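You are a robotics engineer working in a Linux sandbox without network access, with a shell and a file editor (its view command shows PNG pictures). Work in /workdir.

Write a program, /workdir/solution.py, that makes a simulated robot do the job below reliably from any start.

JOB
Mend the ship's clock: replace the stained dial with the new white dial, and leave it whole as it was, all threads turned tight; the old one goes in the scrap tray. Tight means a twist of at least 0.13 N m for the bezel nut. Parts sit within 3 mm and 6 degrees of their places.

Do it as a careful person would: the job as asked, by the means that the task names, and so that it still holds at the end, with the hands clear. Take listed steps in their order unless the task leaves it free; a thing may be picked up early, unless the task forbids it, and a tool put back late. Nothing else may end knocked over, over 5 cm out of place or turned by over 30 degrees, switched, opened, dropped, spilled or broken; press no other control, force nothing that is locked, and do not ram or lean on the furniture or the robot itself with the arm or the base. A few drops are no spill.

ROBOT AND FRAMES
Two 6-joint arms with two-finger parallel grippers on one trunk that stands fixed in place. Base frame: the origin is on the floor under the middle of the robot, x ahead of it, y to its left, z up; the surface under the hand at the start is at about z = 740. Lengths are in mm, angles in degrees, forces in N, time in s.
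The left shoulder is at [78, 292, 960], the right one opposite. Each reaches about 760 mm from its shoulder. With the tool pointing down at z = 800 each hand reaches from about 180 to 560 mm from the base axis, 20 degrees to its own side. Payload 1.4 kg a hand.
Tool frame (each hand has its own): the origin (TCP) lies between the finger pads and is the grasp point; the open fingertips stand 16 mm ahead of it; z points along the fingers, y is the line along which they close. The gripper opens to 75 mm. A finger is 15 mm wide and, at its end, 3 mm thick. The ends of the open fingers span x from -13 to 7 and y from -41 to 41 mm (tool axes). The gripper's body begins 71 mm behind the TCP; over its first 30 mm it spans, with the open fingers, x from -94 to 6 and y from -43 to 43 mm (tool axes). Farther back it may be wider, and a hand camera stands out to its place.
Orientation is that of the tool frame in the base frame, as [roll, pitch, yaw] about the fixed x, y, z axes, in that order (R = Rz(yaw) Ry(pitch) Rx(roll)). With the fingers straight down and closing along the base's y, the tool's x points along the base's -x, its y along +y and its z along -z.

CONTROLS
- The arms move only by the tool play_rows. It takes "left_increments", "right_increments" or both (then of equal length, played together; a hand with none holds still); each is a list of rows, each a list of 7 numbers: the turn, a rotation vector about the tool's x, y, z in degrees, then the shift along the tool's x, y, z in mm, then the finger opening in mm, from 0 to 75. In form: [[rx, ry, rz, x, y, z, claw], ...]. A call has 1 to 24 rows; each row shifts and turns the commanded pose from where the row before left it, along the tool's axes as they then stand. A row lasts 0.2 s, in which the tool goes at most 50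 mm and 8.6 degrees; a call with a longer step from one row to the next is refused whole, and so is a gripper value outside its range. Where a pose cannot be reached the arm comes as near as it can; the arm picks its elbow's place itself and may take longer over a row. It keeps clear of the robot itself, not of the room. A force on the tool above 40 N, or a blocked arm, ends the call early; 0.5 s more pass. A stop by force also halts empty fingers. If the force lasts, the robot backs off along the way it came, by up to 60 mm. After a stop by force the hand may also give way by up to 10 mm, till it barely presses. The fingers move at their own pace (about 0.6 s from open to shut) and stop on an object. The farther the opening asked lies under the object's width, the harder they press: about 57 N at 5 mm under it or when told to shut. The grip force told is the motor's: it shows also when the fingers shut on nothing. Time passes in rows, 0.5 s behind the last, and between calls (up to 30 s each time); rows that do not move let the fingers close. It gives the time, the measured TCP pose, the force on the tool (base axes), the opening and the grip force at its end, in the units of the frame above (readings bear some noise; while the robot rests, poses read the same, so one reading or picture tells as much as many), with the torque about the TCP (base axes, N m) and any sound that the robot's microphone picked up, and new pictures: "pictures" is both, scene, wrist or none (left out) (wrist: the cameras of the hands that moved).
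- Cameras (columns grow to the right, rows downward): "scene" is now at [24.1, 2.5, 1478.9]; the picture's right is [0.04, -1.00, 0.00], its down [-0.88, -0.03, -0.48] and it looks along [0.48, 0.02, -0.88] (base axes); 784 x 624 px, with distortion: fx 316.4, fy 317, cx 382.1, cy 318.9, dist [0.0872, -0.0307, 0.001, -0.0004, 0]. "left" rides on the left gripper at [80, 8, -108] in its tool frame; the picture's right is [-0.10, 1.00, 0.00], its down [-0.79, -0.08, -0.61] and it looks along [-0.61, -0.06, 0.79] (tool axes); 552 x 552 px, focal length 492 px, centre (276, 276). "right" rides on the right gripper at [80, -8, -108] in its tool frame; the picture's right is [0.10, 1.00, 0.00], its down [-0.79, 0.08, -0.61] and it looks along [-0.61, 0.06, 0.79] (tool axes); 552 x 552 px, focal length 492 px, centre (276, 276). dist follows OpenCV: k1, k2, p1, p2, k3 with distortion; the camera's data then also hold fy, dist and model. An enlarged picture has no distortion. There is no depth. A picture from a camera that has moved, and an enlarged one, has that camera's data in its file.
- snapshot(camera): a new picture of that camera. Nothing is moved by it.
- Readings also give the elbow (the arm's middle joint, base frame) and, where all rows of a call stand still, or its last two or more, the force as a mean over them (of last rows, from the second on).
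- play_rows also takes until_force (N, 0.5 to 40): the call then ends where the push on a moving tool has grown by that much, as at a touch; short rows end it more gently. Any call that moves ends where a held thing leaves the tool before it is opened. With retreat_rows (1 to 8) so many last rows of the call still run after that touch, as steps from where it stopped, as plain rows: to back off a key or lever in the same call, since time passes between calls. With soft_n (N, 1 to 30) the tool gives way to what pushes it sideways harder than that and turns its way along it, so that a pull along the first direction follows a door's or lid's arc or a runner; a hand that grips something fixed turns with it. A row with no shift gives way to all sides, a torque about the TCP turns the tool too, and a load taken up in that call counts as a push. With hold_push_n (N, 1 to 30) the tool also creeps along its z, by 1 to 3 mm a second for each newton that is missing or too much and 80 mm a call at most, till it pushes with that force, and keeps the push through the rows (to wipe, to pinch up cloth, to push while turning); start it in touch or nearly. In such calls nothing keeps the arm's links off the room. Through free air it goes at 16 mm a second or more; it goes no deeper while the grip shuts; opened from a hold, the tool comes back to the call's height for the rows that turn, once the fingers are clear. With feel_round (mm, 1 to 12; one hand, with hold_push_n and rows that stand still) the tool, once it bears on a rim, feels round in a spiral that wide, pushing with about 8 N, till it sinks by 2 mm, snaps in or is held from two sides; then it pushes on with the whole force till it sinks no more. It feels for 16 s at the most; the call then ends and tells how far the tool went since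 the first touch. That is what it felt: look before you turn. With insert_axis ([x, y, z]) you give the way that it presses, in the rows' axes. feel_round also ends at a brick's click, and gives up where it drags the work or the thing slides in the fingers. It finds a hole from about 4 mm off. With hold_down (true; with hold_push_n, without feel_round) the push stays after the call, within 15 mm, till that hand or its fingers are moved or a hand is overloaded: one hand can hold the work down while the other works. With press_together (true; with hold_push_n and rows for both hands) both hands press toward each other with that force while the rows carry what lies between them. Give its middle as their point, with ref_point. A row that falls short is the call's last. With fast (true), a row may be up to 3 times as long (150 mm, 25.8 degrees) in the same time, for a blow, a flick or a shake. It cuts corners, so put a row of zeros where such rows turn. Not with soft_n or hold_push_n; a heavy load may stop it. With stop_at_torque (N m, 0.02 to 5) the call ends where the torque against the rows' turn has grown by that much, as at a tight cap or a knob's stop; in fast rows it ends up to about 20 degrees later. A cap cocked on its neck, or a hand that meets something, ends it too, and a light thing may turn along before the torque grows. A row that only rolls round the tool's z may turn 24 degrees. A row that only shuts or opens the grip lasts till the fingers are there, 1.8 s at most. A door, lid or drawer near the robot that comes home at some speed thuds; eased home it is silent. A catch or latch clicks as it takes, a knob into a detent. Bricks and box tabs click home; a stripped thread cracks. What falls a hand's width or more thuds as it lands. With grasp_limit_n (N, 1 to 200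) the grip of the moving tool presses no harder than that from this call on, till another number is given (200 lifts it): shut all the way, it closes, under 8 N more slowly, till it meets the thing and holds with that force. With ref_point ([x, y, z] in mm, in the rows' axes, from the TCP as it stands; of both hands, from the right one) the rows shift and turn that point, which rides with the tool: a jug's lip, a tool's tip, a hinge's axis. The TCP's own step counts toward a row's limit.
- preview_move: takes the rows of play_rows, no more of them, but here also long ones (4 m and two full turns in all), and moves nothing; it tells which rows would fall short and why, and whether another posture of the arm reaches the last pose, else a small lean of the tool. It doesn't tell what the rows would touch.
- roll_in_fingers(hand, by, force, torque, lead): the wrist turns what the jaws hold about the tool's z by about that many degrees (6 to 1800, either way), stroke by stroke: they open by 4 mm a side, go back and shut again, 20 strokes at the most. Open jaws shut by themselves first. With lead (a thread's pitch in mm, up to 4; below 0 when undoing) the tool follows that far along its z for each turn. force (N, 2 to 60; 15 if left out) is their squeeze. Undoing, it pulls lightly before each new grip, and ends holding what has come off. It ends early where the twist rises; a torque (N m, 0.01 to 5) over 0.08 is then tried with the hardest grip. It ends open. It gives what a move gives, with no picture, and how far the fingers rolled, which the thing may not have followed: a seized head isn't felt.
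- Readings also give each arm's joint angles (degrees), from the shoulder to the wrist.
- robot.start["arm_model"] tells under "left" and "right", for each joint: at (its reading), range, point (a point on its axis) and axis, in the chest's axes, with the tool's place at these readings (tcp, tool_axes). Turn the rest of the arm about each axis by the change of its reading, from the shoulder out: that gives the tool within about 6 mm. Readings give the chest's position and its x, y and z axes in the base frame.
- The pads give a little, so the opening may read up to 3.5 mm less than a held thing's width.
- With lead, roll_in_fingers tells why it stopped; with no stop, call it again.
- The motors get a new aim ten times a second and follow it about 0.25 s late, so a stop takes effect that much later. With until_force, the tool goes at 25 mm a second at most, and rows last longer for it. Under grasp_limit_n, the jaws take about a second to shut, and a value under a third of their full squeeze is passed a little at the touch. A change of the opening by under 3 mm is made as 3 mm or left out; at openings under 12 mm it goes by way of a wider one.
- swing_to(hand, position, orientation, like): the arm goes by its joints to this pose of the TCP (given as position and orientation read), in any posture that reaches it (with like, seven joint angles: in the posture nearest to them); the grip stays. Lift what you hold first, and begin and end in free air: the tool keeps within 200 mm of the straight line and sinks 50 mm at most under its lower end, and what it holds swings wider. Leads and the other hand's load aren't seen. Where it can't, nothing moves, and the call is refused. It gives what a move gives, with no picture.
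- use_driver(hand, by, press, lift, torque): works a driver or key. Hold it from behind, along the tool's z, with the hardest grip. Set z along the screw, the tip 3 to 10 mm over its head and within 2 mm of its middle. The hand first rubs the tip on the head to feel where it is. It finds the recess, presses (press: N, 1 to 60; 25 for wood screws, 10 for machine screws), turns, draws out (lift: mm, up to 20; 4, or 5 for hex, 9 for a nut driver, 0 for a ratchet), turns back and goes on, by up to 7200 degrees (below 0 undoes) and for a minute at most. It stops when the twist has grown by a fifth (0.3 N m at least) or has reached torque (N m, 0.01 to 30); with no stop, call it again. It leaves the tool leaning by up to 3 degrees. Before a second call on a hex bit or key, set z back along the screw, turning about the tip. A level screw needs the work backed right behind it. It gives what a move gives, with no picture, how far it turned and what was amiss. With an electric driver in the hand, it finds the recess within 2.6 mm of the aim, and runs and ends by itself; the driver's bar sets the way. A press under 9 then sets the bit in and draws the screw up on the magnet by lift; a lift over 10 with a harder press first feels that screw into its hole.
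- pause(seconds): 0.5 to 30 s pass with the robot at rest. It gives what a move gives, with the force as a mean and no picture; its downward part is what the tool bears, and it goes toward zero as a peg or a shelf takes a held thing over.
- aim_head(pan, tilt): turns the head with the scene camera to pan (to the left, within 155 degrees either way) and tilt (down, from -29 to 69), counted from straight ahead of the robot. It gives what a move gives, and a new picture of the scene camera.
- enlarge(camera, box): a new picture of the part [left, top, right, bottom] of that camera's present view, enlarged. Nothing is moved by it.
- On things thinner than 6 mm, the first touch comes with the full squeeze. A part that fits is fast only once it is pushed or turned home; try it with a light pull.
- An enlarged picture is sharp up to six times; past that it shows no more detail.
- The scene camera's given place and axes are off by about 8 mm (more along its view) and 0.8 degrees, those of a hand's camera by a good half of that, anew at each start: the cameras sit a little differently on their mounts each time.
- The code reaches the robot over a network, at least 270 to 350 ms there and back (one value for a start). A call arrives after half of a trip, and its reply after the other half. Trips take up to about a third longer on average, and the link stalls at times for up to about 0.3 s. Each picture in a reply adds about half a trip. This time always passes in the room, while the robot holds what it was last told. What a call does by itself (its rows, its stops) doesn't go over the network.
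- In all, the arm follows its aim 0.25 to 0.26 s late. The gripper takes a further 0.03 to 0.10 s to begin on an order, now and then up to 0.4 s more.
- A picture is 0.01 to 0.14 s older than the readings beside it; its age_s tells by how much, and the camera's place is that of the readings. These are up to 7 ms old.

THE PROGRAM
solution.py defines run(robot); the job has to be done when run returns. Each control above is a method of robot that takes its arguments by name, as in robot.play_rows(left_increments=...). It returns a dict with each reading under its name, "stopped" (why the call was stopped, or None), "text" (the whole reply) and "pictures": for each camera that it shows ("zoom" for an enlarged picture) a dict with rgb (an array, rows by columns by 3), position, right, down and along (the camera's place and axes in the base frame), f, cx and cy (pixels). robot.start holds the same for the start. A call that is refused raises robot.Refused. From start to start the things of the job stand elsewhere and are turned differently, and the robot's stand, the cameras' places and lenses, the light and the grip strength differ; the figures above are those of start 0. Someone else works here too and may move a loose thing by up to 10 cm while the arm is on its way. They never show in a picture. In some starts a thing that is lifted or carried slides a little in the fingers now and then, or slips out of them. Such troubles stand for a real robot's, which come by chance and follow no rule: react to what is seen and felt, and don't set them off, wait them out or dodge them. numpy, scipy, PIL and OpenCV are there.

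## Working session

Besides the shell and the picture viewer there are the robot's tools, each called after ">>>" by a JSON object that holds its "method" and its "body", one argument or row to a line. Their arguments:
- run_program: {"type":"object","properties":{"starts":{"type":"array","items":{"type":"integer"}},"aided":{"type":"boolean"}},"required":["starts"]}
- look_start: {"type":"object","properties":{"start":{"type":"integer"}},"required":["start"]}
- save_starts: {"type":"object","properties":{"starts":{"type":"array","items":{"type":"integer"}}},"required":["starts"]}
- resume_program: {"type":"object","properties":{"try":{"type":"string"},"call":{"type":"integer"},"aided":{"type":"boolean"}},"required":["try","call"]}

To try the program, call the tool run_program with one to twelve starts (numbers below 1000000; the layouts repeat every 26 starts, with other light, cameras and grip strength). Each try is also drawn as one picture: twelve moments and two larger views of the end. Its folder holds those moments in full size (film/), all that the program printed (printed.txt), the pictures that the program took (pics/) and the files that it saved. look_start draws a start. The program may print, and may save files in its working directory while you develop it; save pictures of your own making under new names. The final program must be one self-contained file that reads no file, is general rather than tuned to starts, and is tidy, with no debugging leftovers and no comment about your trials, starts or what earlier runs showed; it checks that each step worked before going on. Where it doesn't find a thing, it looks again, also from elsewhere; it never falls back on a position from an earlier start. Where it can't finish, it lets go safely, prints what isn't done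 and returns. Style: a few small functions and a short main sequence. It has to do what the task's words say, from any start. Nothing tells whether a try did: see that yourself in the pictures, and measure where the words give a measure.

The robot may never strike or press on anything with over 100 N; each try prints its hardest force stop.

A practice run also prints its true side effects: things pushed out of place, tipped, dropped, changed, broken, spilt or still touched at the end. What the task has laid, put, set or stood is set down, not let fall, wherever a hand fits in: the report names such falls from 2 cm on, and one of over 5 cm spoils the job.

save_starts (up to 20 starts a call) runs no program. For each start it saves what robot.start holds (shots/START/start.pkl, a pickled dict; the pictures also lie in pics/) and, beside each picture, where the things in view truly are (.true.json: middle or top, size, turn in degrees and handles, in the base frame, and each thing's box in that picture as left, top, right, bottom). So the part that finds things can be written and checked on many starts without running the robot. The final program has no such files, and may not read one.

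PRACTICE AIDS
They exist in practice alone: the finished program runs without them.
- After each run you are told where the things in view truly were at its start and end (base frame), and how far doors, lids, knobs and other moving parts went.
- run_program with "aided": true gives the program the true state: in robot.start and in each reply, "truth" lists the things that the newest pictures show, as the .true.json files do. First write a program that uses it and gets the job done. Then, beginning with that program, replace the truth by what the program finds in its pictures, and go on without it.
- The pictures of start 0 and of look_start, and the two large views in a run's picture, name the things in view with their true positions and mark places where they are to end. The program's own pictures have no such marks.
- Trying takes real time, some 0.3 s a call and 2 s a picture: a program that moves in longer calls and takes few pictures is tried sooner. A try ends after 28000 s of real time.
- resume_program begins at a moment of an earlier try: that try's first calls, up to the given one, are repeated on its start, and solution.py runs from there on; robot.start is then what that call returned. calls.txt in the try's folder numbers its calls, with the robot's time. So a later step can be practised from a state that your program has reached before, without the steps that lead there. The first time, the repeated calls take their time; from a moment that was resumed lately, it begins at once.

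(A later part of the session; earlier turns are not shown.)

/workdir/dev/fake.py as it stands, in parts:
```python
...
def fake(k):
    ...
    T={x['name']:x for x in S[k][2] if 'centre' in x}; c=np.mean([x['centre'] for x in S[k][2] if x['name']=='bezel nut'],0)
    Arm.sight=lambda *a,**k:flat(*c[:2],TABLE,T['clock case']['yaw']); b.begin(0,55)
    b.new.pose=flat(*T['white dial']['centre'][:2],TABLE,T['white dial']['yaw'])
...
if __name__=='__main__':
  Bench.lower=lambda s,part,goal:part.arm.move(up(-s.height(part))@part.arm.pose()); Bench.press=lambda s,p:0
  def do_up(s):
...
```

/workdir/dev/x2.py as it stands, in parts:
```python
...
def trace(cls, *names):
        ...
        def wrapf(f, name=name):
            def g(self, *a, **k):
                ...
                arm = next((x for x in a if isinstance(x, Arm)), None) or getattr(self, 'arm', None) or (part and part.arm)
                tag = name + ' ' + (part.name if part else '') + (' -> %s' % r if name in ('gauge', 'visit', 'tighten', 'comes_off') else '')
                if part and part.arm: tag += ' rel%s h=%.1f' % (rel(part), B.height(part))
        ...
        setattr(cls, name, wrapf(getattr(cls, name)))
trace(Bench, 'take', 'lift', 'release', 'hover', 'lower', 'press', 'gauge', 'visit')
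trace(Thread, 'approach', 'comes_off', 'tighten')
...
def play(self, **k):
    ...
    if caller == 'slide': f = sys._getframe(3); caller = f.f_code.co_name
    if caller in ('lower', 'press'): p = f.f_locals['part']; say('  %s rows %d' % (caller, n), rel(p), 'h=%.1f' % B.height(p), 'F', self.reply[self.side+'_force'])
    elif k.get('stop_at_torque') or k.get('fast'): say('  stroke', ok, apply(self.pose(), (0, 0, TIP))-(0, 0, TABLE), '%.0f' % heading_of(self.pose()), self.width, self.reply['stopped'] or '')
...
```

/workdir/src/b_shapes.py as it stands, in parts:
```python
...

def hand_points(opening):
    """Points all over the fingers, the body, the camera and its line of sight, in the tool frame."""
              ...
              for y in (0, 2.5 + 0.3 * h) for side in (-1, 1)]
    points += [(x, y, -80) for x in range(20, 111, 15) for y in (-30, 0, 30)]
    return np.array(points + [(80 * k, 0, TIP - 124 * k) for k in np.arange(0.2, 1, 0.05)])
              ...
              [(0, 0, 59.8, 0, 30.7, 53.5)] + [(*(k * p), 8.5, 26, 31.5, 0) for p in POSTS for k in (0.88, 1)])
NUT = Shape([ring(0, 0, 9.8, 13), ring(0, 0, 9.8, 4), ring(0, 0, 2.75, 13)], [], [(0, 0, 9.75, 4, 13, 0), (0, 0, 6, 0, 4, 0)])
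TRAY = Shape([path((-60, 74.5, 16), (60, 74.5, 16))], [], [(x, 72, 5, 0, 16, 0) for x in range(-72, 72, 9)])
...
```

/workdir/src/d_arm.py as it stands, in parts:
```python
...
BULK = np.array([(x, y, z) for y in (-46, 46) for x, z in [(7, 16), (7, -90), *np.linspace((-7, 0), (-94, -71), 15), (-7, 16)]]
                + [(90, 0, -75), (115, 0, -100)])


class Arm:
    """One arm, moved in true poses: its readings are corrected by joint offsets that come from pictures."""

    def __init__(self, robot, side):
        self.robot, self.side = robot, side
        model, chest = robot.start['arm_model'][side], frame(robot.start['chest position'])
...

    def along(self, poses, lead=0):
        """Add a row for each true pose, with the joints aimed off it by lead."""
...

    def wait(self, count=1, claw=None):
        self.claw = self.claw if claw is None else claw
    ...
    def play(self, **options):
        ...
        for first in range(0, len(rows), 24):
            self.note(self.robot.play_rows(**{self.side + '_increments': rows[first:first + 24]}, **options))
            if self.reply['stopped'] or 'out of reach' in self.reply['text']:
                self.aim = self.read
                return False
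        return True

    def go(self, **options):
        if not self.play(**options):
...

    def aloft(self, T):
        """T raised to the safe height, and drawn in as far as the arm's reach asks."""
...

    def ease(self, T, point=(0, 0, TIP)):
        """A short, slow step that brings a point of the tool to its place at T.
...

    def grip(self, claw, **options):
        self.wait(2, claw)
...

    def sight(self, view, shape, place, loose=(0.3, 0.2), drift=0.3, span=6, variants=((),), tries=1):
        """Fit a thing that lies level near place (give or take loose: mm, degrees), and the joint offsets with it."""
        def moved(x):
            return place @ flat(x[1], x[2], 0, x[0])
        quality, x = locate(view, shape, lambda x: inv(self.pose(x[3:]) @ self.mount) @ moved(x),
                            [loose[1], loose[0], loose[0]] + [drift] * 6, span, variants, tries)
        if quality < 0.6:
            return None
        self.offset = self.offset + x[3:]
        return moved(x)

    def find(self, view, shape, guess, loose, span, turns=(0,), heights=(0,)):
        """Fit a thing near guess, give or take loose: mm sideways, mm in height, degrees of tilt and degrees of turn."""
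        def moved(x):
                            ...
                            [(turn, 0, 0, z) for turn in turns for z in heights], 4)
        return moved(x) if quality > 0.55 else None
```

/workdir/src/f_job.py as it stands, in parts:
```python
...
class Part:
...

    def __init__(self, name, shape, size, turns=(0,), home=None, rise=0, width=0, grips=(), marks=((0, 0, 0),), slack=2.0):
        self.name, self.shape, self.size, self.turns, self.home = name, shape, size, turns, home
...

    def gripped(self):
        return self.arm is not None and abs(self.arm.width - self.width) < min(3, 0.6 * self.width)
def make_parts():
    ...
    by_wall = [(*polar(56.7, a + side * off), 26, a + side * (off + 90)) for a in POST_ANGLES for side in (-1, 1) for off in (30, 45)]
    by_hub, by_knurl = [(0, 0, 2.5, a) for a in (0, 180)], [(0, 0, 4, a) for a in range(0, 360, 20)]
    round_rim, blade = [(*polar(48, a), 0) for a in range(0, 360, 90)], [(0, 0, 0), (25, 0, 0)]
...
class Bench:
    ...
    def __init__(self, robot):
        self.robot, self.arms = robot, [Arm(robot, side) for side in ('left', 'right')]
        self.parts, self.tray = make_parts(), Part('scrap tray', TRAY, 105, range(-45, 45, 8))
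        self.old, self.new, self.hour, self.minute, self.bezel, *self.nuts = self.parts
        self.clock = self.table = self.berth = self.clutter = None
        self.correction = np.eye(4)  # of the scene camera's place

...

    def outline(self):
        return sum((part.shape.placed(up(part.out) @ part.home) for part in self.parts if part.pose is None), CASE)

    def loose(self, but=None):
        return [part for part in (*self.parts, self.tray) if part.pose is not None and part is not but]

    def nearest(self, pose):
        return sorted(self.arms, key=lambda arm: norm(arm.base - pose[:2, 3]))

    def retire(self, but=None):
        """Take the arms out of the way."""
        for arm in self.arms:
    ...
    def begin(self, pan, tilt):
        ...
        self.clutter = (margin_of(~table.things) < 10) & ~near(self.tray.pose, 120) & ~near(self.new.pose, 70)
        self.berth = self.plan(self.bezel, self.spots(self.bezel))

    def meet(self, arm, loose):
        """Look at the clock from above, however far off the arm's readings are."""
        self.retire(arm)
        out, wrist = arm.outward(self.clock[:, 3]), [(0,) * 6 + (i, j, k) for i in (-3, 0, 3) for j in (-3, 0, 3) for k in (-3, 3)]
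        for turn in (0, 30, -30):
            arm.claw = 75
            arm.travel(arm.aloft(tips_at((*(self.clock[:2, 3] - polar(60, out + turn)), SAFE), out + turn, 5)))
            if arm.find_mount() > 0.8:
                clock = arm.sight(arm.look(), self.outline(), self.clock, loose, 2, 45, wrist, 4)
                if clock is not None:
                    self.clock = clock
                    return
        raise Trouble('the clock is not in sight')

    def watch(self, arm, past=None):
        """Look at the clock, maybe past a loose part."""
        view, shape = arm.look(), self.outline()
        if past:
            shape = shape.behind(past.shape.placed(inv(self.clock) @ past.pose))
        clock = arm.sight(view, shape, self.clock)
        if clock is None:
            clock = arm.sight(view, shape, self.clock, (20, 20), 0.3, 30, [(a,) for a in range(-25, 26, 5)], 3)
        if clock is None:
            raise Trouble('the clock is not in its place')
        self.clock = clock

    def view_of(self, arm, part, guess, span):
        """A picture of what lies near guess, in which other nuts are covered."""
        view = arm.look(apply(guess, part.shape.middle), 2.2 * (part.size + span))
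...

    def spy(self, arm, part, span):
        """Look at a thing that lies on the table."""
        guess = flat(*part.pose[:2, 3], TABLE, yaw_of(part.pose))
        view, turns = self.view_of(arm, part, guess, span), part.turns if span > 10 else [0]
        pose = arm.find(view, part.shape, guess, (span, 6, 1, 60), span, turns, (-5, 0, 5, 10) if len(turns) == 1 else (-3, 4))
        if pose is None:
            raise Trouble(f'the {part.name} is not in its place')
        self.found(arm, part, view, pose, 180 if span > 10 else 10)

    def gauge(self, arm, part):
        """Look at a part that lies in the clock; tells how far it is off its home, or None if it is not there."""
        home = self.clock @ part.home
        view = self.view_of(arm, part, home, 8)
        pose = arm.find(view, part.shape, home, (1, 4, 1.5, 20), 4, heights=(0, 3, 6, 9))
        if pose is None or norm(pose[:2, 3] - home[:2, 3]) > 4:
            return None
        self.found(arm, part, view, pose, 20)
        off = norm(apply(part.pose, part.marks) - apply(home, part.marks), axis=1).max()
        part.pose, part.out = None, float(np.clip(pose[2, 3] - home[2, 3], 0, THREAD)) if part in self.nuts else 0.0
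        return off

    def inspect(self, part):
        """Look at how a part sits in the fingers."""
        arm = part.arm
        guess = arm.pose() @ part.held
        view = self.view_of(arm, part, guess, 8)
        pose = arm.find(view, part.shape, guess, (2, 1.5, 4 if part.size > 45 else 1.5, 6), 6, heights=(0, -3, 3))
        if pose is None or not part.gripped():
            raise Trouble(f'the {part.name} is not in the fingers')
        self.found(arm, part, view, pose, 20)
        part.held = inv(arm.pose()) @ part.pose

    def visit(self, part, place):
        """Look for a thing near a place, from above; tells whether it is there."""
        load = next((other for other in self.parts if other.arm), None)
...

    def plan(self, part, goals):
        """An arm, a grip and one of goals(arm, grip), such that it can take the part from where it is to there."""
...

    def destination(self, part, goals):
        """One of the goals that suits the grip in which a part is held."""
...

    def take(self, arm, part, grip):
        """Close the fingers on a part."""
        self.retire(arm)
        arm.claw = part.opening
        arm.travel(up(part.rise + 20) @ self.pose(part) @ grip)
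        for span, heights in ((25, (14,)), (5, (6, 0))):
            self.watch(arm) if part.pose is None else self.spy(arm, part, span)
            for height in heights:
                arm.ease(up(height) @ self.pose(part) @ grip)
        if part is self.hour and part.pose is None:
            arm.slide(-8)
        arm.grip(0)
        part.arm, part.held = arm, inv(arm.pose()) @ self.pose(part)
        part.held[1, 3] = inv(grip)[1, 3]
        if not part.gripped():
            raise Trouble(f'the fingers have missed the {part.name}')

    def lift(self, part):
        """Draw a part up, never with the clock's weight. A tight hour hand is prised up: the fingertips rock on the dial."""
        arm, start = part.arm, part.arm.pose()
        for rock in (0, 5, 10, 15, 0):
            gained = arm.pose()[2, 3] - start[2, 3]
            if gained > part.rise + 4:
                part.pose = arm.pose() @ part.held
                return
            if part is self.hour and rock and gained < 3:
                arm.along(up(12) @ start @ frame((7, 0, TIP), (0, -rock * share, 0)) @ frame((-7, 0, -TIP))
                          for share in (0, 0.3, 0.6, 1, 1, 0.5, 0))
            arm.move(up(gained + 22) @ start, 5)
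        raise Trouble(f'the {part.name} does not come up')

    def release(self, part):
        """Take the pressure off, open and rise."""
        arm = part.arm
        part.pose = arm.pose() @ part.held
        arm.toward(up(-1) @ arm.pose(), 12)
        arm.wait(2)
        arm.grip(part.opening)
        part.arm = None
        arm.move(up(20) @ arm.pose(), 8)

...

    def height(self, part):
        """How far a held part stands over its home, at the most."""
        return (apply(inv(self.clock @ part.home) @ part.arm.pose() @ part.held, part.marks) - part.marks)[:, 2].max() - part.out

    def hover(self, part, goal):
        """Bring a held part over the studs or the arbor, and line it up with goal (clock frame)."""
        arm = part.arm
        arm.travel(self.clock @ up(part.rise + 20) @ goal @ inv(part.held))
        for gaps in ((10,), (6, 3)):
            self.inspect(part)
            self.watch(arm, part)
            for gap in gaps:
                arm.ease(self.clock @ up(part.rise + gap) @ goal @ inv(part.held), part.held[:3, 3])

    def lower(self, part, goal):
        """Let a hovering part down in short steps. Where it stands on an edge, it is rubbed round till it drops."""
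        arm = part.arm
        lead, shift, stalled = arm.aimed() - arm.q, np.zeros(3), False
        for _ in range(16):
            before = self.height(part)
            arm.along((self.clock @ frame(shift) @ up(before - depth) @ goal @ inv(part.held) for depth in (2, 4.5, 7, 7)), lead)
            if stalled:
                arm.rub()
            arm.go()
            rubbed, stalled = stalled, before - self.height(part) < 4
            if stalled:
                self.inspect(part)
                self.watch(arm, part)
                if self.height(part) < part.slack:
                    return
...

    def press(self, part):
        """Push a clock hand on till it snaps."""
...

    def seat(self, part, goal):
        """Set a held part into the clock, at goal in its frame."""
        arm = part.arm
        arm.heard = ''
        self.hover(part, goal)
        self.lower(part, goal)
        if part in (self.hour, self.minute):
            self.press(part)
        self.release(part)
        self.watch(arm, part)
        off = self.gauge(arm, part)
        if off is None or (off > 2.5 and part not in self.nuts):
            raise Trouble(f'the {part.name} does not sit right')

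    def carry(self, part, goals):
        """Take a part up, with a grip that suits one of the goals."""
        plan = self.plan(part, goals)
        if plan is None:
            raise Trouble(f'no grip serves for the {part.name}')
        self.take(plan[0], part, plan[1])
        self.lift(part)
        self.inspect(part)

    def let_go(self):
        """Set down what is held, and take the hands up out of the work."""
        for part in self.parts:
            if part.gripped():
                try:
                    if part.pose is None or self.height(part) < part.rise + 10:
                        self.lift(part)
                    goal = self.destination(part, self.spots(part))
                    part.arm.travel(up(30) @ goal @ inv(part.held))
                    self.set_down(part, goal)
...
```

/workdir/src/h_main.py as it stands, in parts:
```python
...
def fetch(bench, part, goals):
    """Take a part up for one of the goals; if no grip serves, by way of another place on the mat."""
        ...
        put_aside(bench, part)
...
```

```bash
cd /workdir; cp -r src src_020; python - <<'E'
import re
def sub(path, old, new, count=1):
    s = open(path).read()
    assert s.count(old) >= 1, (path, old)
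    open(path, 'w').write(s.replace(old, new) if count == 0 else s.replace(old, new, count))
def between(path, start, end, new):
    s = open(path).read(); a = s.index(start); b = s.index(end, a)
    open(path, 'w').write(s[:a] + new + s[b:])

sub('src/a_geom.py', 'import cv2\n', 'from functools import lru_cache\nfrom itertools import islice\n\nimport cv2\n')

P = 'src/b_shapes.py'
between(P, 'def hand_points', '    points += [(x, y, -80)', '''@lru_cache
def hand_points(opening):
    """Points all over the fingers and what they sweep, the body, the camera and its line of sight, in the tool frame."""
    points = [(x, side * y, TIP - h) for h in range(0, 110, 5) for x in np.arange(7, -8 - 0.9 * h, -6) for side in (-1, 1)
              for y in np.linspace(opening / 2 * (h < 10), opening / 2 + 2.5 + 0.3 * h, 5)]
''')
sub(P, 'ring(0, 0, 9.8, 13), ring(0, 0, 9.8, 4)', 'ring(0, 0, 9.95, 13), ring(0, 0, 9.95, 4)')
sub(P, '(0, 0, 9.75, 4, 13, 0)', '(0, 0, 9.9, 4, 13, 0)')

P = 'src/d_arm.py'
sub(P, "                + [(90, 0, -75), (115, 0, -100)])\n", '''                + [(90, 0, -75), (115, 0, -100)])

# Swings of the wrist's three joints, row by row. The spiral leaves them free of their friction;
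# the rosette sweeps a held part to and fro over its place.
STILL = np.zeros((5, 3))
SPIRAL = [(*polar(size, 50 * k), 0.7 * size * np.sin(1.4 * k)) for k, size in enumerate([*np.linspace(1.1, 0.35, 14), 0, 0])]
ROSETTE = [(*polar(1.8 * np.sin(k * np.pi / 3), 17 * k), 0.8 * np.sin(1.4 * k)) for k in range(24)] + SPIRAL
''')
between(P, '    def along(self', '    def wait(self', '''    def along(self, poses):
        """Add a row for each true pose."""
        for T in poses:
            self.queue(self.inverse(T)[0] - self.offset, [1])

    def weave(self, swings, step=np.zeros(6)):
        """Add rows in which the joints go on by step while the wrist swings."""
        q = self.aimed()
        for share, swing in zip(np.sin(np.linspace(0, np.pi / 2, len(swings) + 1))[1:], swings):
            self.queue(q + share * step + (0, 0, 0, *swing), [1])
        self.way = np.where(abs(step) > 0.04, np.sign(step), self.way)

''')
sub(P, '''            self.note(self.robot.play_rows(**{self.side + '_increments': rows[first:first + 24]}, **options))
''', '''            try:
                self.note(self.robot.play_rows(**{self.side + '_increments': rows[first:first + 24]}, **options))
            except self.robot.Refused as refusal:
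                for row in reversed(rows[first:]):
                    self.aim = self.aim @ inv(frame(row[3:6], row[:3]))
                raise Trouble(refusal) from None
''')
sub(P, '''    def aloft(self, T):''', '''    def touch_down(self):
        """Sink till the fingertips stand on something; returns its height."""
        for _ in range(3):
            before = self.pose()[2, 3]
            self.slide(-6)
            if before - self.pose()[2, 3] < 3:
                break
        return apply(self.pose(), FINGER_HULLS[0])[:, 2].min()

    def aloft(self, T):''')
between(P, '    def ease(self', '    def grip(self', '''    def ease(self, T, point=(0, 0, TIP), swings=STILL):
        """A short, slow step that brings a point of the tool to its place at T.

        Friction would swallow the order of a big joint that turns back, so these only go on as they last went.
        A swinging wrist has no such friction, and takes over the first joint's small steps.
        """
        now, J = self.pose(), self.chain(self.q + self.offset, point)[1]
        miss = np.r_[apply(T, point) - apply(now, point), 4 * unframe(T @ inv(now))[3:]]
        weight = np.array([5, 5, 1, 0.4, 0.4, 0.6])
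        way = self.way * [1, 1, 1, swings is STILL, 0, 0] * (norm(miss[:2]) < 5)
        J[:, 0] *= swings is STILL or norm(miss[:2]) > 3
        bounds = np.where(way > 0, 0, -np.inf), np.where(way < 0, 0, np.inf)
        step = lsq_linear(J * weight[:, None], miss * weight, bounds, 'bvls').x
        self.weave(swings, step / max(1, abs(step).max() / 8))
        self.go()

''')
between(P, '    def sight(self', '    def find(self', '''    def sight(self, view, shape, place, loose=(0.3, 0.2), drift=0.3, span=6, variants=((),), tries=1):
        """Fit a thing that lies level near place (give or take loose: mm, degrees), and the joint offsets with it.

        Returns the fit's quality, the thing's pose and the offsets.
        """
        def moved(x):
            return place @ flat(x[1], x[2], 0, x[0])
        quality, x = locate(view, shape, lambda x: inv(self.pose(x[3:]) @ self.mount) @ moved(x),
                            [loose[1], loose[0], loose[0]] + [drift] * 6, span, variants, tries)
        return quality, moved(x), self.offset + x[3:]

''')
sub(P, 'turns=(0,), heights=(0,)):\n        """Fit a thing near guess', 'turns, heights, least=0.55):\n        """Fit a thing near guess')
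sub(P, 'quality > 0.55 else None', 'quality > least else None')

P = 'src/f_job.py'
between(P, '    def __init__(self, name', '    def gripped', '''    def __init__(self, name, shape, size, period, home=None, rise=0, width=0, grips=(), marks=((0, 0, 0),), slack=2.5):
        self.name, self.shape, self.size, self.home = name, shape, size, home
        self.period = period  # it looks the same when turned by this angle
        self.small = size < 45  # then a picture does not tell its distance well
        self.rise = rise  # this far over its home it meets the studs or the arbor
        self.width, self.opening = width, width + 11
        self.places = grips  # for the fingertips: x, y, z, heading
        self.marks, self.slack = np.array(marks), slack  # it is led by the first mark, and down when all are within slack
        self.out = 0.0  # a nut stands this far up its thread
        self.misses = 0
        self.pose = self.arm = self.held = None

    def grips(self, lean):
        return [tips_at((x, y, z + lean / 12), heading, lean) for x, y, z, heading in self.places]

    def turns(self, steps):
        """The turns to try in a search, so many steps either way at the most."""
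        step = max(2, 150 / self.size)
        steps = min(steps, round(self.period / 2 / step))
        return step * np.arange(-steps, steps + 1)

    def height(self, pose):
        """How far it stands over its home, at the most, in a pose counted from there."""
        return (apply(pose, self.marks) - self.marks)[:, 2].max()

''')
between(P, '    by_hub, by_knurl', '\n\nLEANS', '''    by_hub, by_knurl = [(0, 0, 0, a) for a in (-10, 10, 170, 190)], [(0, 0, 0, a) for a in range(0, 360, 20)]
    rim, blade = [(*polar(48, a), 0) for a in range(0, 360, 90)], [(0, 0, 0), (25, 0, 0)]
    return ([Part(name, DIAL, 52, 0, up(44), 18, 3, by_rim, [(0, 0, 0), *rim], 2.3) for name in ('stained dial', 'white dial')]
            + [Part('hour hand', HOUR, 30, 360, flat(0, 0, 47, 145), 15, 12, by_hub, blade, 4.5),
               Part('minute hand', MINUTE, 41, 360, flat(0, 0, 56, 30), 6, 12, by_hub, blade, 3.5),
               Part('bezel', BEZEL, 80, 120, up(44), 16, 6.5, by_wall, [(0, 0, 26), *rim], 3)]
            + [Part('bezel nut', NUT, 10, 0, flat(*post, 76), 5, 19, by_knurl) for post in POSTS])
''')
sub(P, "Part('scrap tray', TRAY, 105, range(-45, 45, 8))", "Part('scrap tray', TRAY, 105, 90)")
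sub(P, "        self.clock = self.table = self.berth = self.clutter = None\n", "        self.clock, self.table, self.berth, self.clutter = up(TABLE), None, None, None\n")
between(P, '    def outline(self', '    def loose(self', '''    def outline(self):
        """The clock as it now stands; loose parts close to it hide its edges."""
        shape = CASE
        for part in self.parts:
            if part.pose is None:
                shape += part.shape.placed(up(part.out) @ part.home)
            elif norm((part.pose - self.clock)[:3, 3]) < 140:
                shape = shape.behind(part.shape.placed(inv(self.clock) @ part.pose))
        return shape

''')
sub(P, "self.berth = self.plan(self.bezel, self.spots(self.bezel))", "self.berth = next(self.plans(self.bezel, self.spots(self.bezel)), None)")
between(P, '    def meet(self', '    def view_of(self', '''    def meet(self, arm, loose):
        """Look at the clock from above, however far off the arm's readings are; if it is gone, find it anew."""
        place, wrist = self.clock, [(0,) * 6 + (i, j, k) for i in (-3, 0, 3) for j in (-3, 0, 3) for k in (-3, 3)]
        for turn in (0, 0, 30, -30):
            self.retire(arm)
            arm.claw, heading = 75, arm.outward(place[:, 3]) + turn
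            arm.travel(arm.aloft(tips_at((*(place[:2, 3] - polar(60, heading)), SAFE), heading, 5)))
            if arm.find_mount() > 0.8:
                quality, clock, offset = arm.sight(arm.look(), self.outline(), place, loose, 2, 45, wrist, 4)
                if quality > 0.6:
                    self.clock, arm.offset = clock, offset
                    return
            place, loose = self.survey().find(self.outline(), self.clock, range(-48, 49, 8), 130), (8, 3)
        raise Trouble('the clock is not in sight')

    def watch(self, arm):
        """Look at the clock; if the fit is poor, try whether it has slid or turned."""
        view, shape = arm.look(), self.outline()
        best = arm.sight(view, shape, self.clock)
        if best[0] < 0.8:
            variants = [(a, 0, 0, 0, sag, 0, -sag) for a in range(-24, 25, 4) for sag in (-1, 0, 1)]
            moved = arm.sight(view, shape, self.clock, (5, 5), 0.5, 20, variants, 3)
            best = moved if moved[0] > best[0] + 0.04 else best
        if best[0] < 0.52:
            raise Trouble('the clock is not in its place')
        _, self.clock, arm.offset = best

''')
between(P, '    def spy(self', '    def visit(self', '''    def spy(self, arm, part, span):
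        """Look at a thing that lies on the table."""
        guess = flat(*part.pose[:2, 3], TABLE, yaw_of(part.pose))
        view, turns = self.view_of(arm, part, guess, span), part.turns(99 if span > 10 else 6)
        pose = arm.find(view, part.shape, guess, (span, 6, 1, 60), span, turns, (-5, 0, 5, 10) if len(turns) < 20 else (-3, 4))
        if pose is None:
            raise Trouble(f'the {part.name} is not in its place')
        self.found(arm, part, view, pose, 180 if span > 10 else 10)

    def gauge(self, arm, part):
        """Look at a part that lies in the clock; returns its pose counted from its home, or None if it is not there."""
        home = self.clock @ part.home
        view = self.view_of(arm, part, home, 8)
        pose = arm.find(view, part.shape, home, (1, 4, 1.5, 20), 4, part.turns(6), (0, 3, 6, 9))
        if pose is None or norm(pose[:2, 3] - home[:2, 3]) > 4:
            return None
        self.found(arm, part, view, pose, 20)
        off, part.pose = inv(home) @ part.pose, None
        part.out = float(np.clip(off[2, 3], 0, THREAD)) if part in self.nuts else 0.0
        return off

    def inspect(self, part):
        """Look at how a part sits in the fingers."""
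        arm = part.arm
        guess = arm.pose() @ part.held
        view = self.view_of(arm, part, guess, 8)
        loose, heights = ((2, 0.1, 1.5, 12), (0,)) if part.small else ((2, 1.5, 4, 6), (0, -3, 3))
        pose = arm.find(view, part.shape, guess, loose, 6, part.turns(6), heights, 0.45)
        if pose is None or not part.gripped():
            raise Trouble(f'the {part.name} is not in the fingers')
        self.found(arm, part, view, pose, 20)
        part.held = inv(arm.pose()) @ part.pose

''')
between(P, '    def plan(self', '    def destination(self', '''    def plans(self, part, goals):
        """Arms, grips and goals (from goals(arm, grip)) that serve to take a part from where it is to there; the best first."""
        start = self.pose(part)
        for spare in (12, 3):
            for lean in LEANS:
                options = [(arm, grip) for arm in self.arms for grip in part.grips(lean)]
                for arm, grip in sorted(options, key=lambda option: strain(option[0], start @ option[1])):
                    if self.allows(arm, part, start @ grip, spare):
                        suitable = (goal for goal in goals(arm, grip) if self.allows(arm, part, goal @ grip, spare))
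                        yield from ((arm, grip, goal) for goal in islice(suitable, 1))

''')
between(P, '    def take(self', '    def release(self', '''    def take(self, arm, part, grip):
        """Close the fingers on a part. Beside a small one they first feel for the ground, which tells its height."""
        on_top = part is self.minute and part.pose is None
        grip = up(4 * on_top) @ grip
        self.retire(arm)
        arm.claw = part.opening
        arm.travel(up(part.rise + 20) @ self.pose(part) @ grip)
        for span, heights in ((25, (14,)), (5, (6, 0))):
            self.watch(arm) if part.pose is None else self.spy(arm, part, span)
            for height in heights:
                arm.ease(up(height) @ self.pose(part) @ grip)
        place = self.pose(part).copy()
        if part.small and not on_top:
            ground = arm.touch_down()
            if ground > place[2, 3] + 6:
                raise Trouble(f'the fingers do not get down beside the {part.name}')
            place[2, 3] = ground + 1.5 * (part.pose is None)
        arm.grip(0)
        part.arm, part.held = arm, inv(arm.pose()) @ place
        part.held[1, 3] = inv(grip)[1, 3]
        if not part.gripped():
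            raise Trouble(f'the fingers have missed the {part.name}')

    def lift(self, part):
        """Draw a part up, harder by degrees, but not with the clock hanging on it. A tight hour hand is rocked."""
        arm, start, height = part.arm, part.arm.pose(), 22
        for count in range(9):
            arm.toward(up(height) @ start, 5)
            arm.weave(SPIRAL if count else STILL[:1])
            arm.go()
            gained = arm.pose()[2, 3] - start[2, 3]
            if gained > part.rise + 4:
                part.pose = arm.pose() @ part.held
                return
            if gained > 4 and height - gained > 26:
                break
            if part is self.hour and gained < 4 and count > 1:
                arm.along(up(12) @ start @ frame((7, 0, TIP), (0, -angle, 0)) @ frame((-7, 0, -TIP)) for angle in (0, 3, 6, 10, 10, 5, 0))
            height = gained + 22 if gained > 4 else height + 4
        arm.move(start, 5)
        raise Trouble(f'the {part.name} does not come up')

''')
between(P, '    def height(self, part)', '    def press(self', '''    def height(self, part):
        """How far a held part stands over its home."""
        return part.height(inv(self.clock @ up(part.out) @ part.home) @ part.arm.pose() @ part.held)

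    def guide(self, part, pose, swings):
        """Ease a held part to a pose, and look where it and the clock then are."""
        part.arm.ease(pose @ inv(part.held), apply(part.held, part.marks[0]), swings)
        self.inspect(part)
        self.watch(part.arm)

    def hover(self, part, goal):
        """Bring a held part just over the studs or the arbor, and line it up with goal (clock frame)."""
        part.arm.travel(self.clock @ up(part.rise + 20) @ goal @ inv(part.held))
        self.inspect(part)
        self.watch(part.arm)
        for gap in (11, 2.5):
            self.guide(part, self.clock @ up(part.rise + gap) @ goal, SPIRAL)

    def lower(self, part, goal):
        """Let a hovering part down with a light push, so that it finds its way; tells whether it has gone home."""
        push = 0  # by so many mm the aim lies deeper than the part has come
        while push < 12 and self.height(part) > part.slack:
            before = self.height(part)
            depth = min(9, before + 3, 14 - push)
            self.guide(part, self.clock @ up(before - depth) @ goal if push < 4 else up(-depth) @ part.pose, ROSETTE)
            push = max(0, push + depth - before + self.height(part))
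        return self.height(part) <= part.slack

''')
between(P, '    def seat(self', '    def let_go(self', '''    def seat(self, part, goal):
        """Set a held part into the clock, at goal in its frame."""
        arm = part.arm
        arm.heard = ''
        for _ in range(4):
            self.hover(part, goal)
            if self.lower(part, goal):
                break
            self.lift(part)
        else:
            raise Trouble(f'the {part.name} does not go home')
        if part in (self.hour, self.minute):
            self.press(part)
        self.release(part)
        self.watch(arm)
        off = self.gauge(arm, part)
        if off is None or (part not in self.nuts and (part.height(off) > part.slack + 0.5 or abs(yaw_of(off)) > 4)):
            raise Trouble(f'the {part.name} does not sit right')

    def carry(self, part, goals):
        """Take a part up, with a grip that suits one of the goals; after each miss with the next best."""
        plans = list(islice(self.plans(part, goals), part.misses + 1))
        if not plans:
            raise Trouble(f'no grip serves for the {part.name}')
        arm, grip, _ = plans[-1]
        part.misses += 1
        self.take(arm, part, grip)
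        self.lift(part)
        self.inspect(part)
        part.misses = 0

''')
sub(P, '''            if part.gripped():
                try:
                    if part.pose is None or self.height(part) < part.rise + 10:''', '''            if part.gripped() and part.pose is not None:
                try:
                    if self.height(part) < part.rise + 10:''')
sub('src/h_main.py', 'if not bench.plan(part, goals):', 'if not any(bench.plans(part, goals)):')
E
./build.sh dev/x0.py dev/x2.py; python -c "import ast;ast.parse(open('solution.py').read())"; cat dev/offline.py; cat dev/refit.py
```

```text
exec(open('dev/lib.py').read())
import time
S=pickle.load(open('tmp/scenes.pkl','rb'))
class Rb:
    def __init__(s,k): s.k=k; s.start=pickle.load(open(f'shots/{k}/start.pkl','rb'))
    def aim_head(s,**k): pass
    def enlarge(s,**k):
        p=pic(S[s.k][0]); K=np.array([[p['f'],0,p['cx']-.5],[0,p['fy'],p['cy']-.5],[0,0,1]]); l,t,r,b=k['box']; z=784/(r-l)
        K2=np.array([[p['f']*z,0,(p['cx']-l)*z-.5],[0,p['f']*z,(p['cy']-t)*z-.5],[0,0,1]])
        m=cv2.initUndistortRectifyMap(K,np.array(p['dist']),None,K2,(784,int((b-t)*z)),cv2.CV_32FC1)
        return dict(pictures=dict(zoom=dict(p,rgb=cv2.remap(p['rgb'],*m,cv2.INTER_CUBIC),f=K2[0,0],cx=K2[0,2]+.5,cy=K2[1,2]+.5)))
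Bench.retire=lambda s,but=None:None; Bench.meet=lambda s,*a:None
def bench(k):
    b=Bench(Rb(k)); b.begin(); return b
if __name__=='__main__':
  ims=[]
  for k in sorted(S):
    t0=time.time(); b=bench(k); T={x['name']:x for x in S[k][2] if 'centre' in x}; c=np.mean([x['centre'] for x in S[k][2] if x['name']=='bezel nut'],0)
    print(k,'clock',b.clock[:2,3]-c[:2],'%.1f'%wrap(yaw_of(b.clock)-T['clock case']['yaw']),'dial',b.new.pose[:2,3]-T['white dial']['centre'][:2],'tray',b.tray.pose[:2,3]-T['scrap tray']['centre'][:2],'%.1f'%((yaw_of(b.tray.pose)-T['scrap tray']['yaw']+45)%90-45),'%.1fs'%(time.time()-t0))
    t=b.table; im=np.dstack([t.leaflets*150+t.white*100,t.mat*120+t.brass*250+t.white*100,t.red*255+t.brass*200+t.things*50]).astype(np.uint8)[::-1,::-1]; ims.append(cv2.resize(im,None,fx=.66,fy=.66,interpolation=cv2.INTER_AREA))
  while len(ims)%5: ims.append(ims[0]*0)
  cv2.imwrite('tmp/a.png',np.vstack([np.hstack(ims[i:i+5]) for i in range(0,len(ims),5)]))
# refit: helpers to redo a fit on a logged picture
exec(open('dev/lib.py').read())
def view_of(L,n):
    st,log,F=L; v=View(pic(P(log,n))); f=[f for f in F if f['n']==n][-1]; v.free=cv2.imdecode(f['free'],0); return v,f
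def refind(L,n,shape,variants,tries=3,sigma=None,span=None):
    v,f=view_of(L,n); T0=f['T0']
    pose=lambda x: T0@flat(*x[1:4],x[0])@frame(turn=(*x[4:],0))
    return locate(v,shape,pose,f['sigma'] if sigma is None else sigma,span or f['span'],variants,tries)

def bench_at(run,L,n):
    st,log,F=L; S=pickle.load(open(f'runs/{run}/states.pkl','rb')); k=max(x for x in S if x<n); S=S[k][1]
    b=Bench(R0(st))
    for p,(p.pose,p.out) in zip((*b.parts,b.tray),S['parts']): pass
    vars(b).update(S['b'])
    for a,d in zip(b.arms,S['arms']):
        vars(a).update(d)
        for name,kw,r in log[k:n]:
            if a.side+'_increments' in kw: a.note(r)
    return b
```

```bash
cd /workdir; python - <<'E'
def sub(path, old, new):
    s = open(path).read(); assert old in s, (path, old); open(path, 'w').write(s.replace(old, new, 1))
sub('dev/x2.py', "(' -> %s' % r if name in ('gauge', 'visit', 'tighten', 'comes_off') else '')", "(' -> %s' % (unframe(r) if isinstance(r, np.ndarray) else r,) if name in ('gauge', 'visit', 'tighten', 'comes_off', 'lower', 'touch_down') else '')")
sub('dev/x2.py', "trace(Bench, 'take', 'lift', 'release', 'hover', 'lower', 'press', 'gauge', 'visit')", "trace(Bench, 'take', 'lift', 'release', 'hover', 'lower', 'press', 'gauge', 'visit', 'guide')")
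sub('dev/x2.py', "    if caller in ('lower', 'press'): p = f.f_locals['part']; say('  %s rows %d' % (caller, n), rel(p), 'h=%.1f' % B.height(p), 'F', self.reply[self.side+'_force'])",
 "    if caller in ('lift', 'press'): p = f.f_locals['part']; say('  %s rows %d' % (caller, n), rel(p), 'h=%.1f' % B.height(p), 'F', self.reply[self.side+'_force'])\n    elif caller == 'touch_down': st(self, '  touch')")
sub('dev/fake.py', "Arm.sight=lambda *a,**k:flat(*c[:2],TABLE,T['clock case']['yaw'])", "Arm.touch_down=lambda s:apply(s.pose(),FINGER_HULLS[0])[:,2].min(); Arm.sight=lambda s,*a,**k:(1,flat(*c[:2],TABLE,T['clock case']['yaw']),s.offset)")
sub('dev/fake.py', "  Bench.lower=lambda s,part,goal:part.arm.move(up(-s.height(part))@part.arm.pose()); Bench.press", "  Bench.press")
E
cat dev/lib.py | head -20; cat > ins.py <<'E'
import re,sys,glob
for d in sorted(sum((glob.glob('runs/'+a+'*') for a in sys.argv[1:]),[])):
    print('==',d); cur=None; hov=False
    for l in open(d+'/log.txt'):
        m=re.search(r'hover (.*?) rel\[(.*?)\] h=(\S+)',l)
        if m:
            if cur: print(cur)
            v=[float(x) for x in m[2].split()]; cur='%-7s %s (%.1f,%.1f,%s)'%(m[1][:7],l.split()[0][1:],v[0],v[1],m[3]); hov=True
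        m=re.search(r'guide (.*?) rel\[(.*?)\] h=(\S+)',l)
        if m and hov: v=[float(x) for x in m[2].split()]; cur+=' %s(%.1f,%.1f)'%(m[3],v[0],v[1])
        m=re.search(r'\] lower (.*?) -> (\S+) rel\[(.*?)\]',l)
        if m: v=[float(x) for x in m[3].split()]; cur+=' %s yaw %.1f'%(m[2],v[5]); hov=False
        m=re.search(r'  press rows.* F \[(.*?)\]',l)
        if m: cur+=' P%.0f'%float(m[1].split(',')[2])
        if cur and 'heard:' in l: cur+=' '+l.split('heard:')[1].strip()[:12]
        m=re.search(r'gauge .* -> (None|\[.*?\])',l)
        if m and cur: print(cur,'G',re.sub(' +',' ',m[1])); cur=None
    if cur: print(cur)
E
(time python dev/fake.py 0 3 6 8 11 14 16 &  python dev/fake.py 1 4 15 17 21 23 25; wait) 2>&1 | cut -c1-220
```

```text
import glob,pickle,sys
exec(''.join(open(f).read() for f in sorted(glob.glob('/workdir/src/[a-y]_*.py'))))
np.set_printoptions(precision=2, suppress=True, linewidth=190)
def load(run):
    L=pickle.load(open(f'/workdir/runs/{run}/log.pkl','rb')); return L
def pic(p): return dict(p,rgb=cv2.imdecode(p['rgb'],1))
class R0:
    def __init__(s,st): s.start=st
def rect(p,T,z,c=(0,0),half=50,px=800,grid=10):
    v=View(pic(p)); s=(np.arange(px)+.5)/px*2*half-half; X,Y=np.meshgrid(c[0]+s,c[1]-s)
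    uv=v.pixels(apply(T,np.dstack([X,Y,0*X+z]))).astype(np.float32); im=cv2.remap(v.rgb,uv,None,cv2.INTER_CUBIC)[...,::-1].copy()
    for g in np.arange(-200,200,grid):
        a=int((g-c[0]+half)/2/half*px); b=int((c[1]-g+half)/2/half*px)
        for h in np.arange(-200,200,grid):
            b2=int((c[1]-h+half)/2/half*px)
            if 0<=a<px and 0<=b2<px: cv2.drawMarker(im,(a,b2),(0,0,255),0,7)
        if 0<=a<px: cv2.putText(im,'%g'%g,(a,12),0,.4,(0,0,255))
        if 0<=b<px: cv2.putText(im,'%g'%g,(0,b),0,.4,(0,0,255))
    return im
def P(log,n): return list(log[n-1][2]['pictures'].values())[0]
== 1 bezel0 minul0 hourl0 stair0 whitl0 hourl0 minul0 bezel0 bezel16 bezel16 bezel0   calls 260 pics 162 sim 848 cpu 42
== 4 bezer0 minur0 hourr0 stair0 whitl0 hourr0 minur0 bezer0 bezer0 bezel0 bezer0   calls 251 pics 160 sim 839 cpu 10
Traceback (most recent call last):
  File "/workdir/dev/fake.py", line 47, in <module>
    t0=time.time(); r,b=fake(k); print('==',k,end=' ')
                        ~~~~^^^
  File "/workdir/dev/fake.py", line 33, in fake
    T={x['name']:x for x in S[k][2] if 'centre' in x}; c=np.mean([x['centre'] for x in S[k][2] if x['name']=='bezel nut'],0)
                            ~^^^
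KeyError: 15
== 0 bezel0 minul0 hourl0 stair0 whitl16 hourl0 minul0 bezel0 bezel0 bezel0 bezel0   calls 246 pics 160 sim 825 cpu 16
== 3 bezel0 minul0 hourl0 stair0 whitl0 hourl0 minul0 bezel0 bezel0 bezel0 bezer0   calls 250 pics 160 sim 840 cpu 13
== 6 bezel0 minul0 hourr0 stair0 whitl0 hourr0 minul0 bezel0 bezel0 bezel0 bezel0   calls 275 pics 167 sim 868 cpu 17
== 8 bezel0 minul0 hourl0 stair0 whitl0 hourl0 minul0 bezel0 bezel0 bezel0 bezel0   calls 247 pics 160 sim 819 cpu 12
== 11 bezel0 minul0 hourl0 stair0 whitl0 hourl0 minul0 bezel0 bezel0 bezel0 bezel0   calls 247 pics 160 sim 823 cpu 10
== 14 bezel0 minul0 hourr0 stair0 whitl0 hourr0 minul0 bezel0 bezel0 bezel0 bezel0   calls 265 pics 164 sim 855 cpu 17
== 16 bezel0 minul8 hourl0 stair24 whitl0 hourl0 minul8 bezel0 bezel24 bezel16 bezel0   calls 253 pics 162 sim 832 cpu 50

real	2m18.126s
user	2m17.237s
sys	0m0.354s
```

```bash
cd /workdir; cat > dev/t2.py <<'E'
exec(open('dev/offline.py').read().split("def bench")[0])
rng=np.random.default_rng(0)
for k in sorted(S)[:14]:
    b=Bench(Rb(k)); b.begin(0,55); t0=time.time()
    g=frame((*polar(rng.uniform(60,125),rng.uniform(0,360)),0))@b.clock@flat(0,0,0,rng.uniform(-40,40))
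    f=b.table.find(b.outline(),g,range(-48,49,8),130); print(k,unframe(inv(b.clock)@f),'%.1f'%(time.time()-t0))
E
python dev/t2.py; ./build.sh dev/x0.py dev/x2.py
```

```text
0 [-0.42  0.08  0.    0.    0.   -5.28] 0.7
1 [-0.02 -0.    0.    0.    0.    0.02] 0.7
2 [-0.06 -0.01  0.    0.    0.   -0.04] 0.7
3 [-0.02 -0.03  0.    0.    0.   -0.01] 0.7
4 [ 6.57 -7.62  0.    0.    0.    8.77] 0.7
5 [-0.01 -0.05  0.    0.    0.    0.09] 0.7
6 [ 2.53 -6.72  0.    0.    0.    3.35] 0.7
7 [-0.49  0.58  0.    0.    0.   -2.76] 0.7
8 [-5.65 -4.37  0.    0.    0.    0.4 ] 0.6
9 [-0.07 -0.58  0.    0.    0.   -0.32] 0.6
10 [-1.56 -4.64  0.    0.    0.   -3.86] 0.7
11 [ -3.16 -13.95   0.     0.     0.    -7.82] 0.7
12 [-0.92 -0.96  0.    0.    0.   -2.73] 0.6
13 [ 1.55 -2.13  0.    0.    0.   -6.1 ] 0.7
```

```bash
cd /workdir; python - <<'E'
def between(path, start, end, new):
    s = open(path).read(); a = s.index(start); b = s.index(end, a)
    open(path, 'w').write(s[:a] + new + s[b:])
between('src/e_table.py', '    def find(self', '    def blueness', '''    def find(self, shape, guess, turns, span):
        """Fit a thing within span of guess; first roughly, then finely."""
        def moved(x):
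            return guess @ flat(x[1], x[2], 0, x[0])
        for turns, span in ((turns, span), (range(-10, 11, 2), 15)):
            guess = moved(locate(self.view, shape, lambda x: self.eye @ moved(x), [200, 50, 50], span, [(t,) for t in turns], 3)[1])
        return guess

''')
E
python dev/t2.py; sed -i 's/b.begin(); return b/b.begin(0,55); return b/' dev/offline.py; python dev/offline.py; ./build.sh dev/x0.py dev/x2.py
```

```text
0 [ 0. -0.  0.  0.  0.  0.] 1.2
1 [0. 0. 0. 0. 0. 0.] 1.3
2 [-0. -0.  0.  0.  0. -0.] 1.3
3 [-0.01  0.    0.    0.    0.   -0.01] 1.3
4 [ 0.   -0.01  0.    0.    0.   -0.  ] 1.3
5 [-0.02 -0.02  0.    0.    0.   -0.02] 1.3
6 [-0.01  0.01  0.    0.    0.   -0.01] 1.3
7 [ 0.02  0.01  0.    0.    0.   -0.01] 1.2
8 [ 0. -0.  0.  0.  0.  0.] 1.2
9 [ 0.   -0.01  0.    0.    0.    0.  ] 1.2
10 [-0. -0.  0.  0.  0. -0.] 1.2
11 [ 0. -0.  0.  0.  0.  0.] 1.3
12 [0.01 0.06 0.   0.   0.   0.04] 1.2
13 [0.01 0.   0.   0.   0.   0.01] 1.2
0 clock [-5.59  2.07] -0.7 dial [-7.49  0.12] tray [-12.31   6.67] -0.3 2.4s
1 clock [ 3.34 -7.06] 0.7 dial [-1.2  -8.76] tray [ 2.12 -7.29] 0.7 2.4s
2 clock [-10.56  12.46] 0.7 dial [-11.64  16.24] tray [-14.41  13.23] 0.2 2.3s
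3 clock [-5.17  5.4 ] 0.6 dial [-4.11  6.65] tray [-3.51  2.18] 0.6 2.3s
4 clock [2.21 3.64] -0.0 dial [-1.21  4.25] tray [-1.2  4.1] 0.1 2.3s
5 clock [ 9.42 -9.65] -0.3 dial [ 12.62 -14.74] tray [ 3.37 -5.91] -0.5 2.3s
6 clock [ -9.19 -12.24] -0.2 dial [-13.09 -19.82] tray [-13.3  -18.87] 2.6 2.3s
7 clock [-6.22 -1.16] -1.3 dial [-5.71  2.61] tray [-6.83 -2.62] -4.2 2.4s
8 clock [ 0.07 -6.89] 0.0 dial [ -0.48 -10.35] tray [-1.38 -7.08] 0.0 2.5s
9 clock [-4.78 -2.96] -0.6 dial [-2.02 -5.24] tray [-9.8   2.86] -0.2 2.4s
10 clock [2.61 4.21] -0.4 dial [4.36 5.76] tray [-3.91  8.2 ] -0.7 2.3s
11 clock [ 0.63 -0.14] -0.0 dial [-1.83 -1.74] tray [ 0.62 -1.29] 0.5 2.3s
12 clock [-15.96  -5.82] -1.2 dial [-11.91 -10.94] tray [-28.08  -3.51] -1.4 2.3s
13 clock [-13.15  -2.83] 1.4 dial [-16.35  -5.95] tray [-11.96  -3.37] 1.2 2.3s
14 clock [-11.41   6.97] -0.3 dial [-12.42   3.19] tray [-16.86   6.19] -0.2 2.4s
16 clock [-2.66  1.81] 0.5 dial [-5.96  1.93] tray [-8.22  5.48] 0.2 2.3s
17 clock [-3.63 -2.13] -0.9 dial [-1.96 -1.23] tray [-10.76   3.87] -0.5 2.3s
18 clock [12.76 16.1 ] -0.4 dial [17.26 16.74] tray [ 1.87 27.07] 0.1 2.3s
19 clock [-11.71   1.88] -0.1 dial [-14.1    3.53] tray [-15.55   2.96] -0.0 2.3s
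20 clock [10.06  2.16] -0.3 dial [9.14 0.8 ] tray [5.36 6.57] -0.4 2.3s
21 clock [-2.86  3.23] 0.3 dial [-4.59  1.3 ] tray [-5.3   6.99] 0.4 2.3s
22 clock [ 8.36 11.37] 0.4 dial [ 5.6  10.83] tray [ 6.33 14.48] 0.7 2.3s
```

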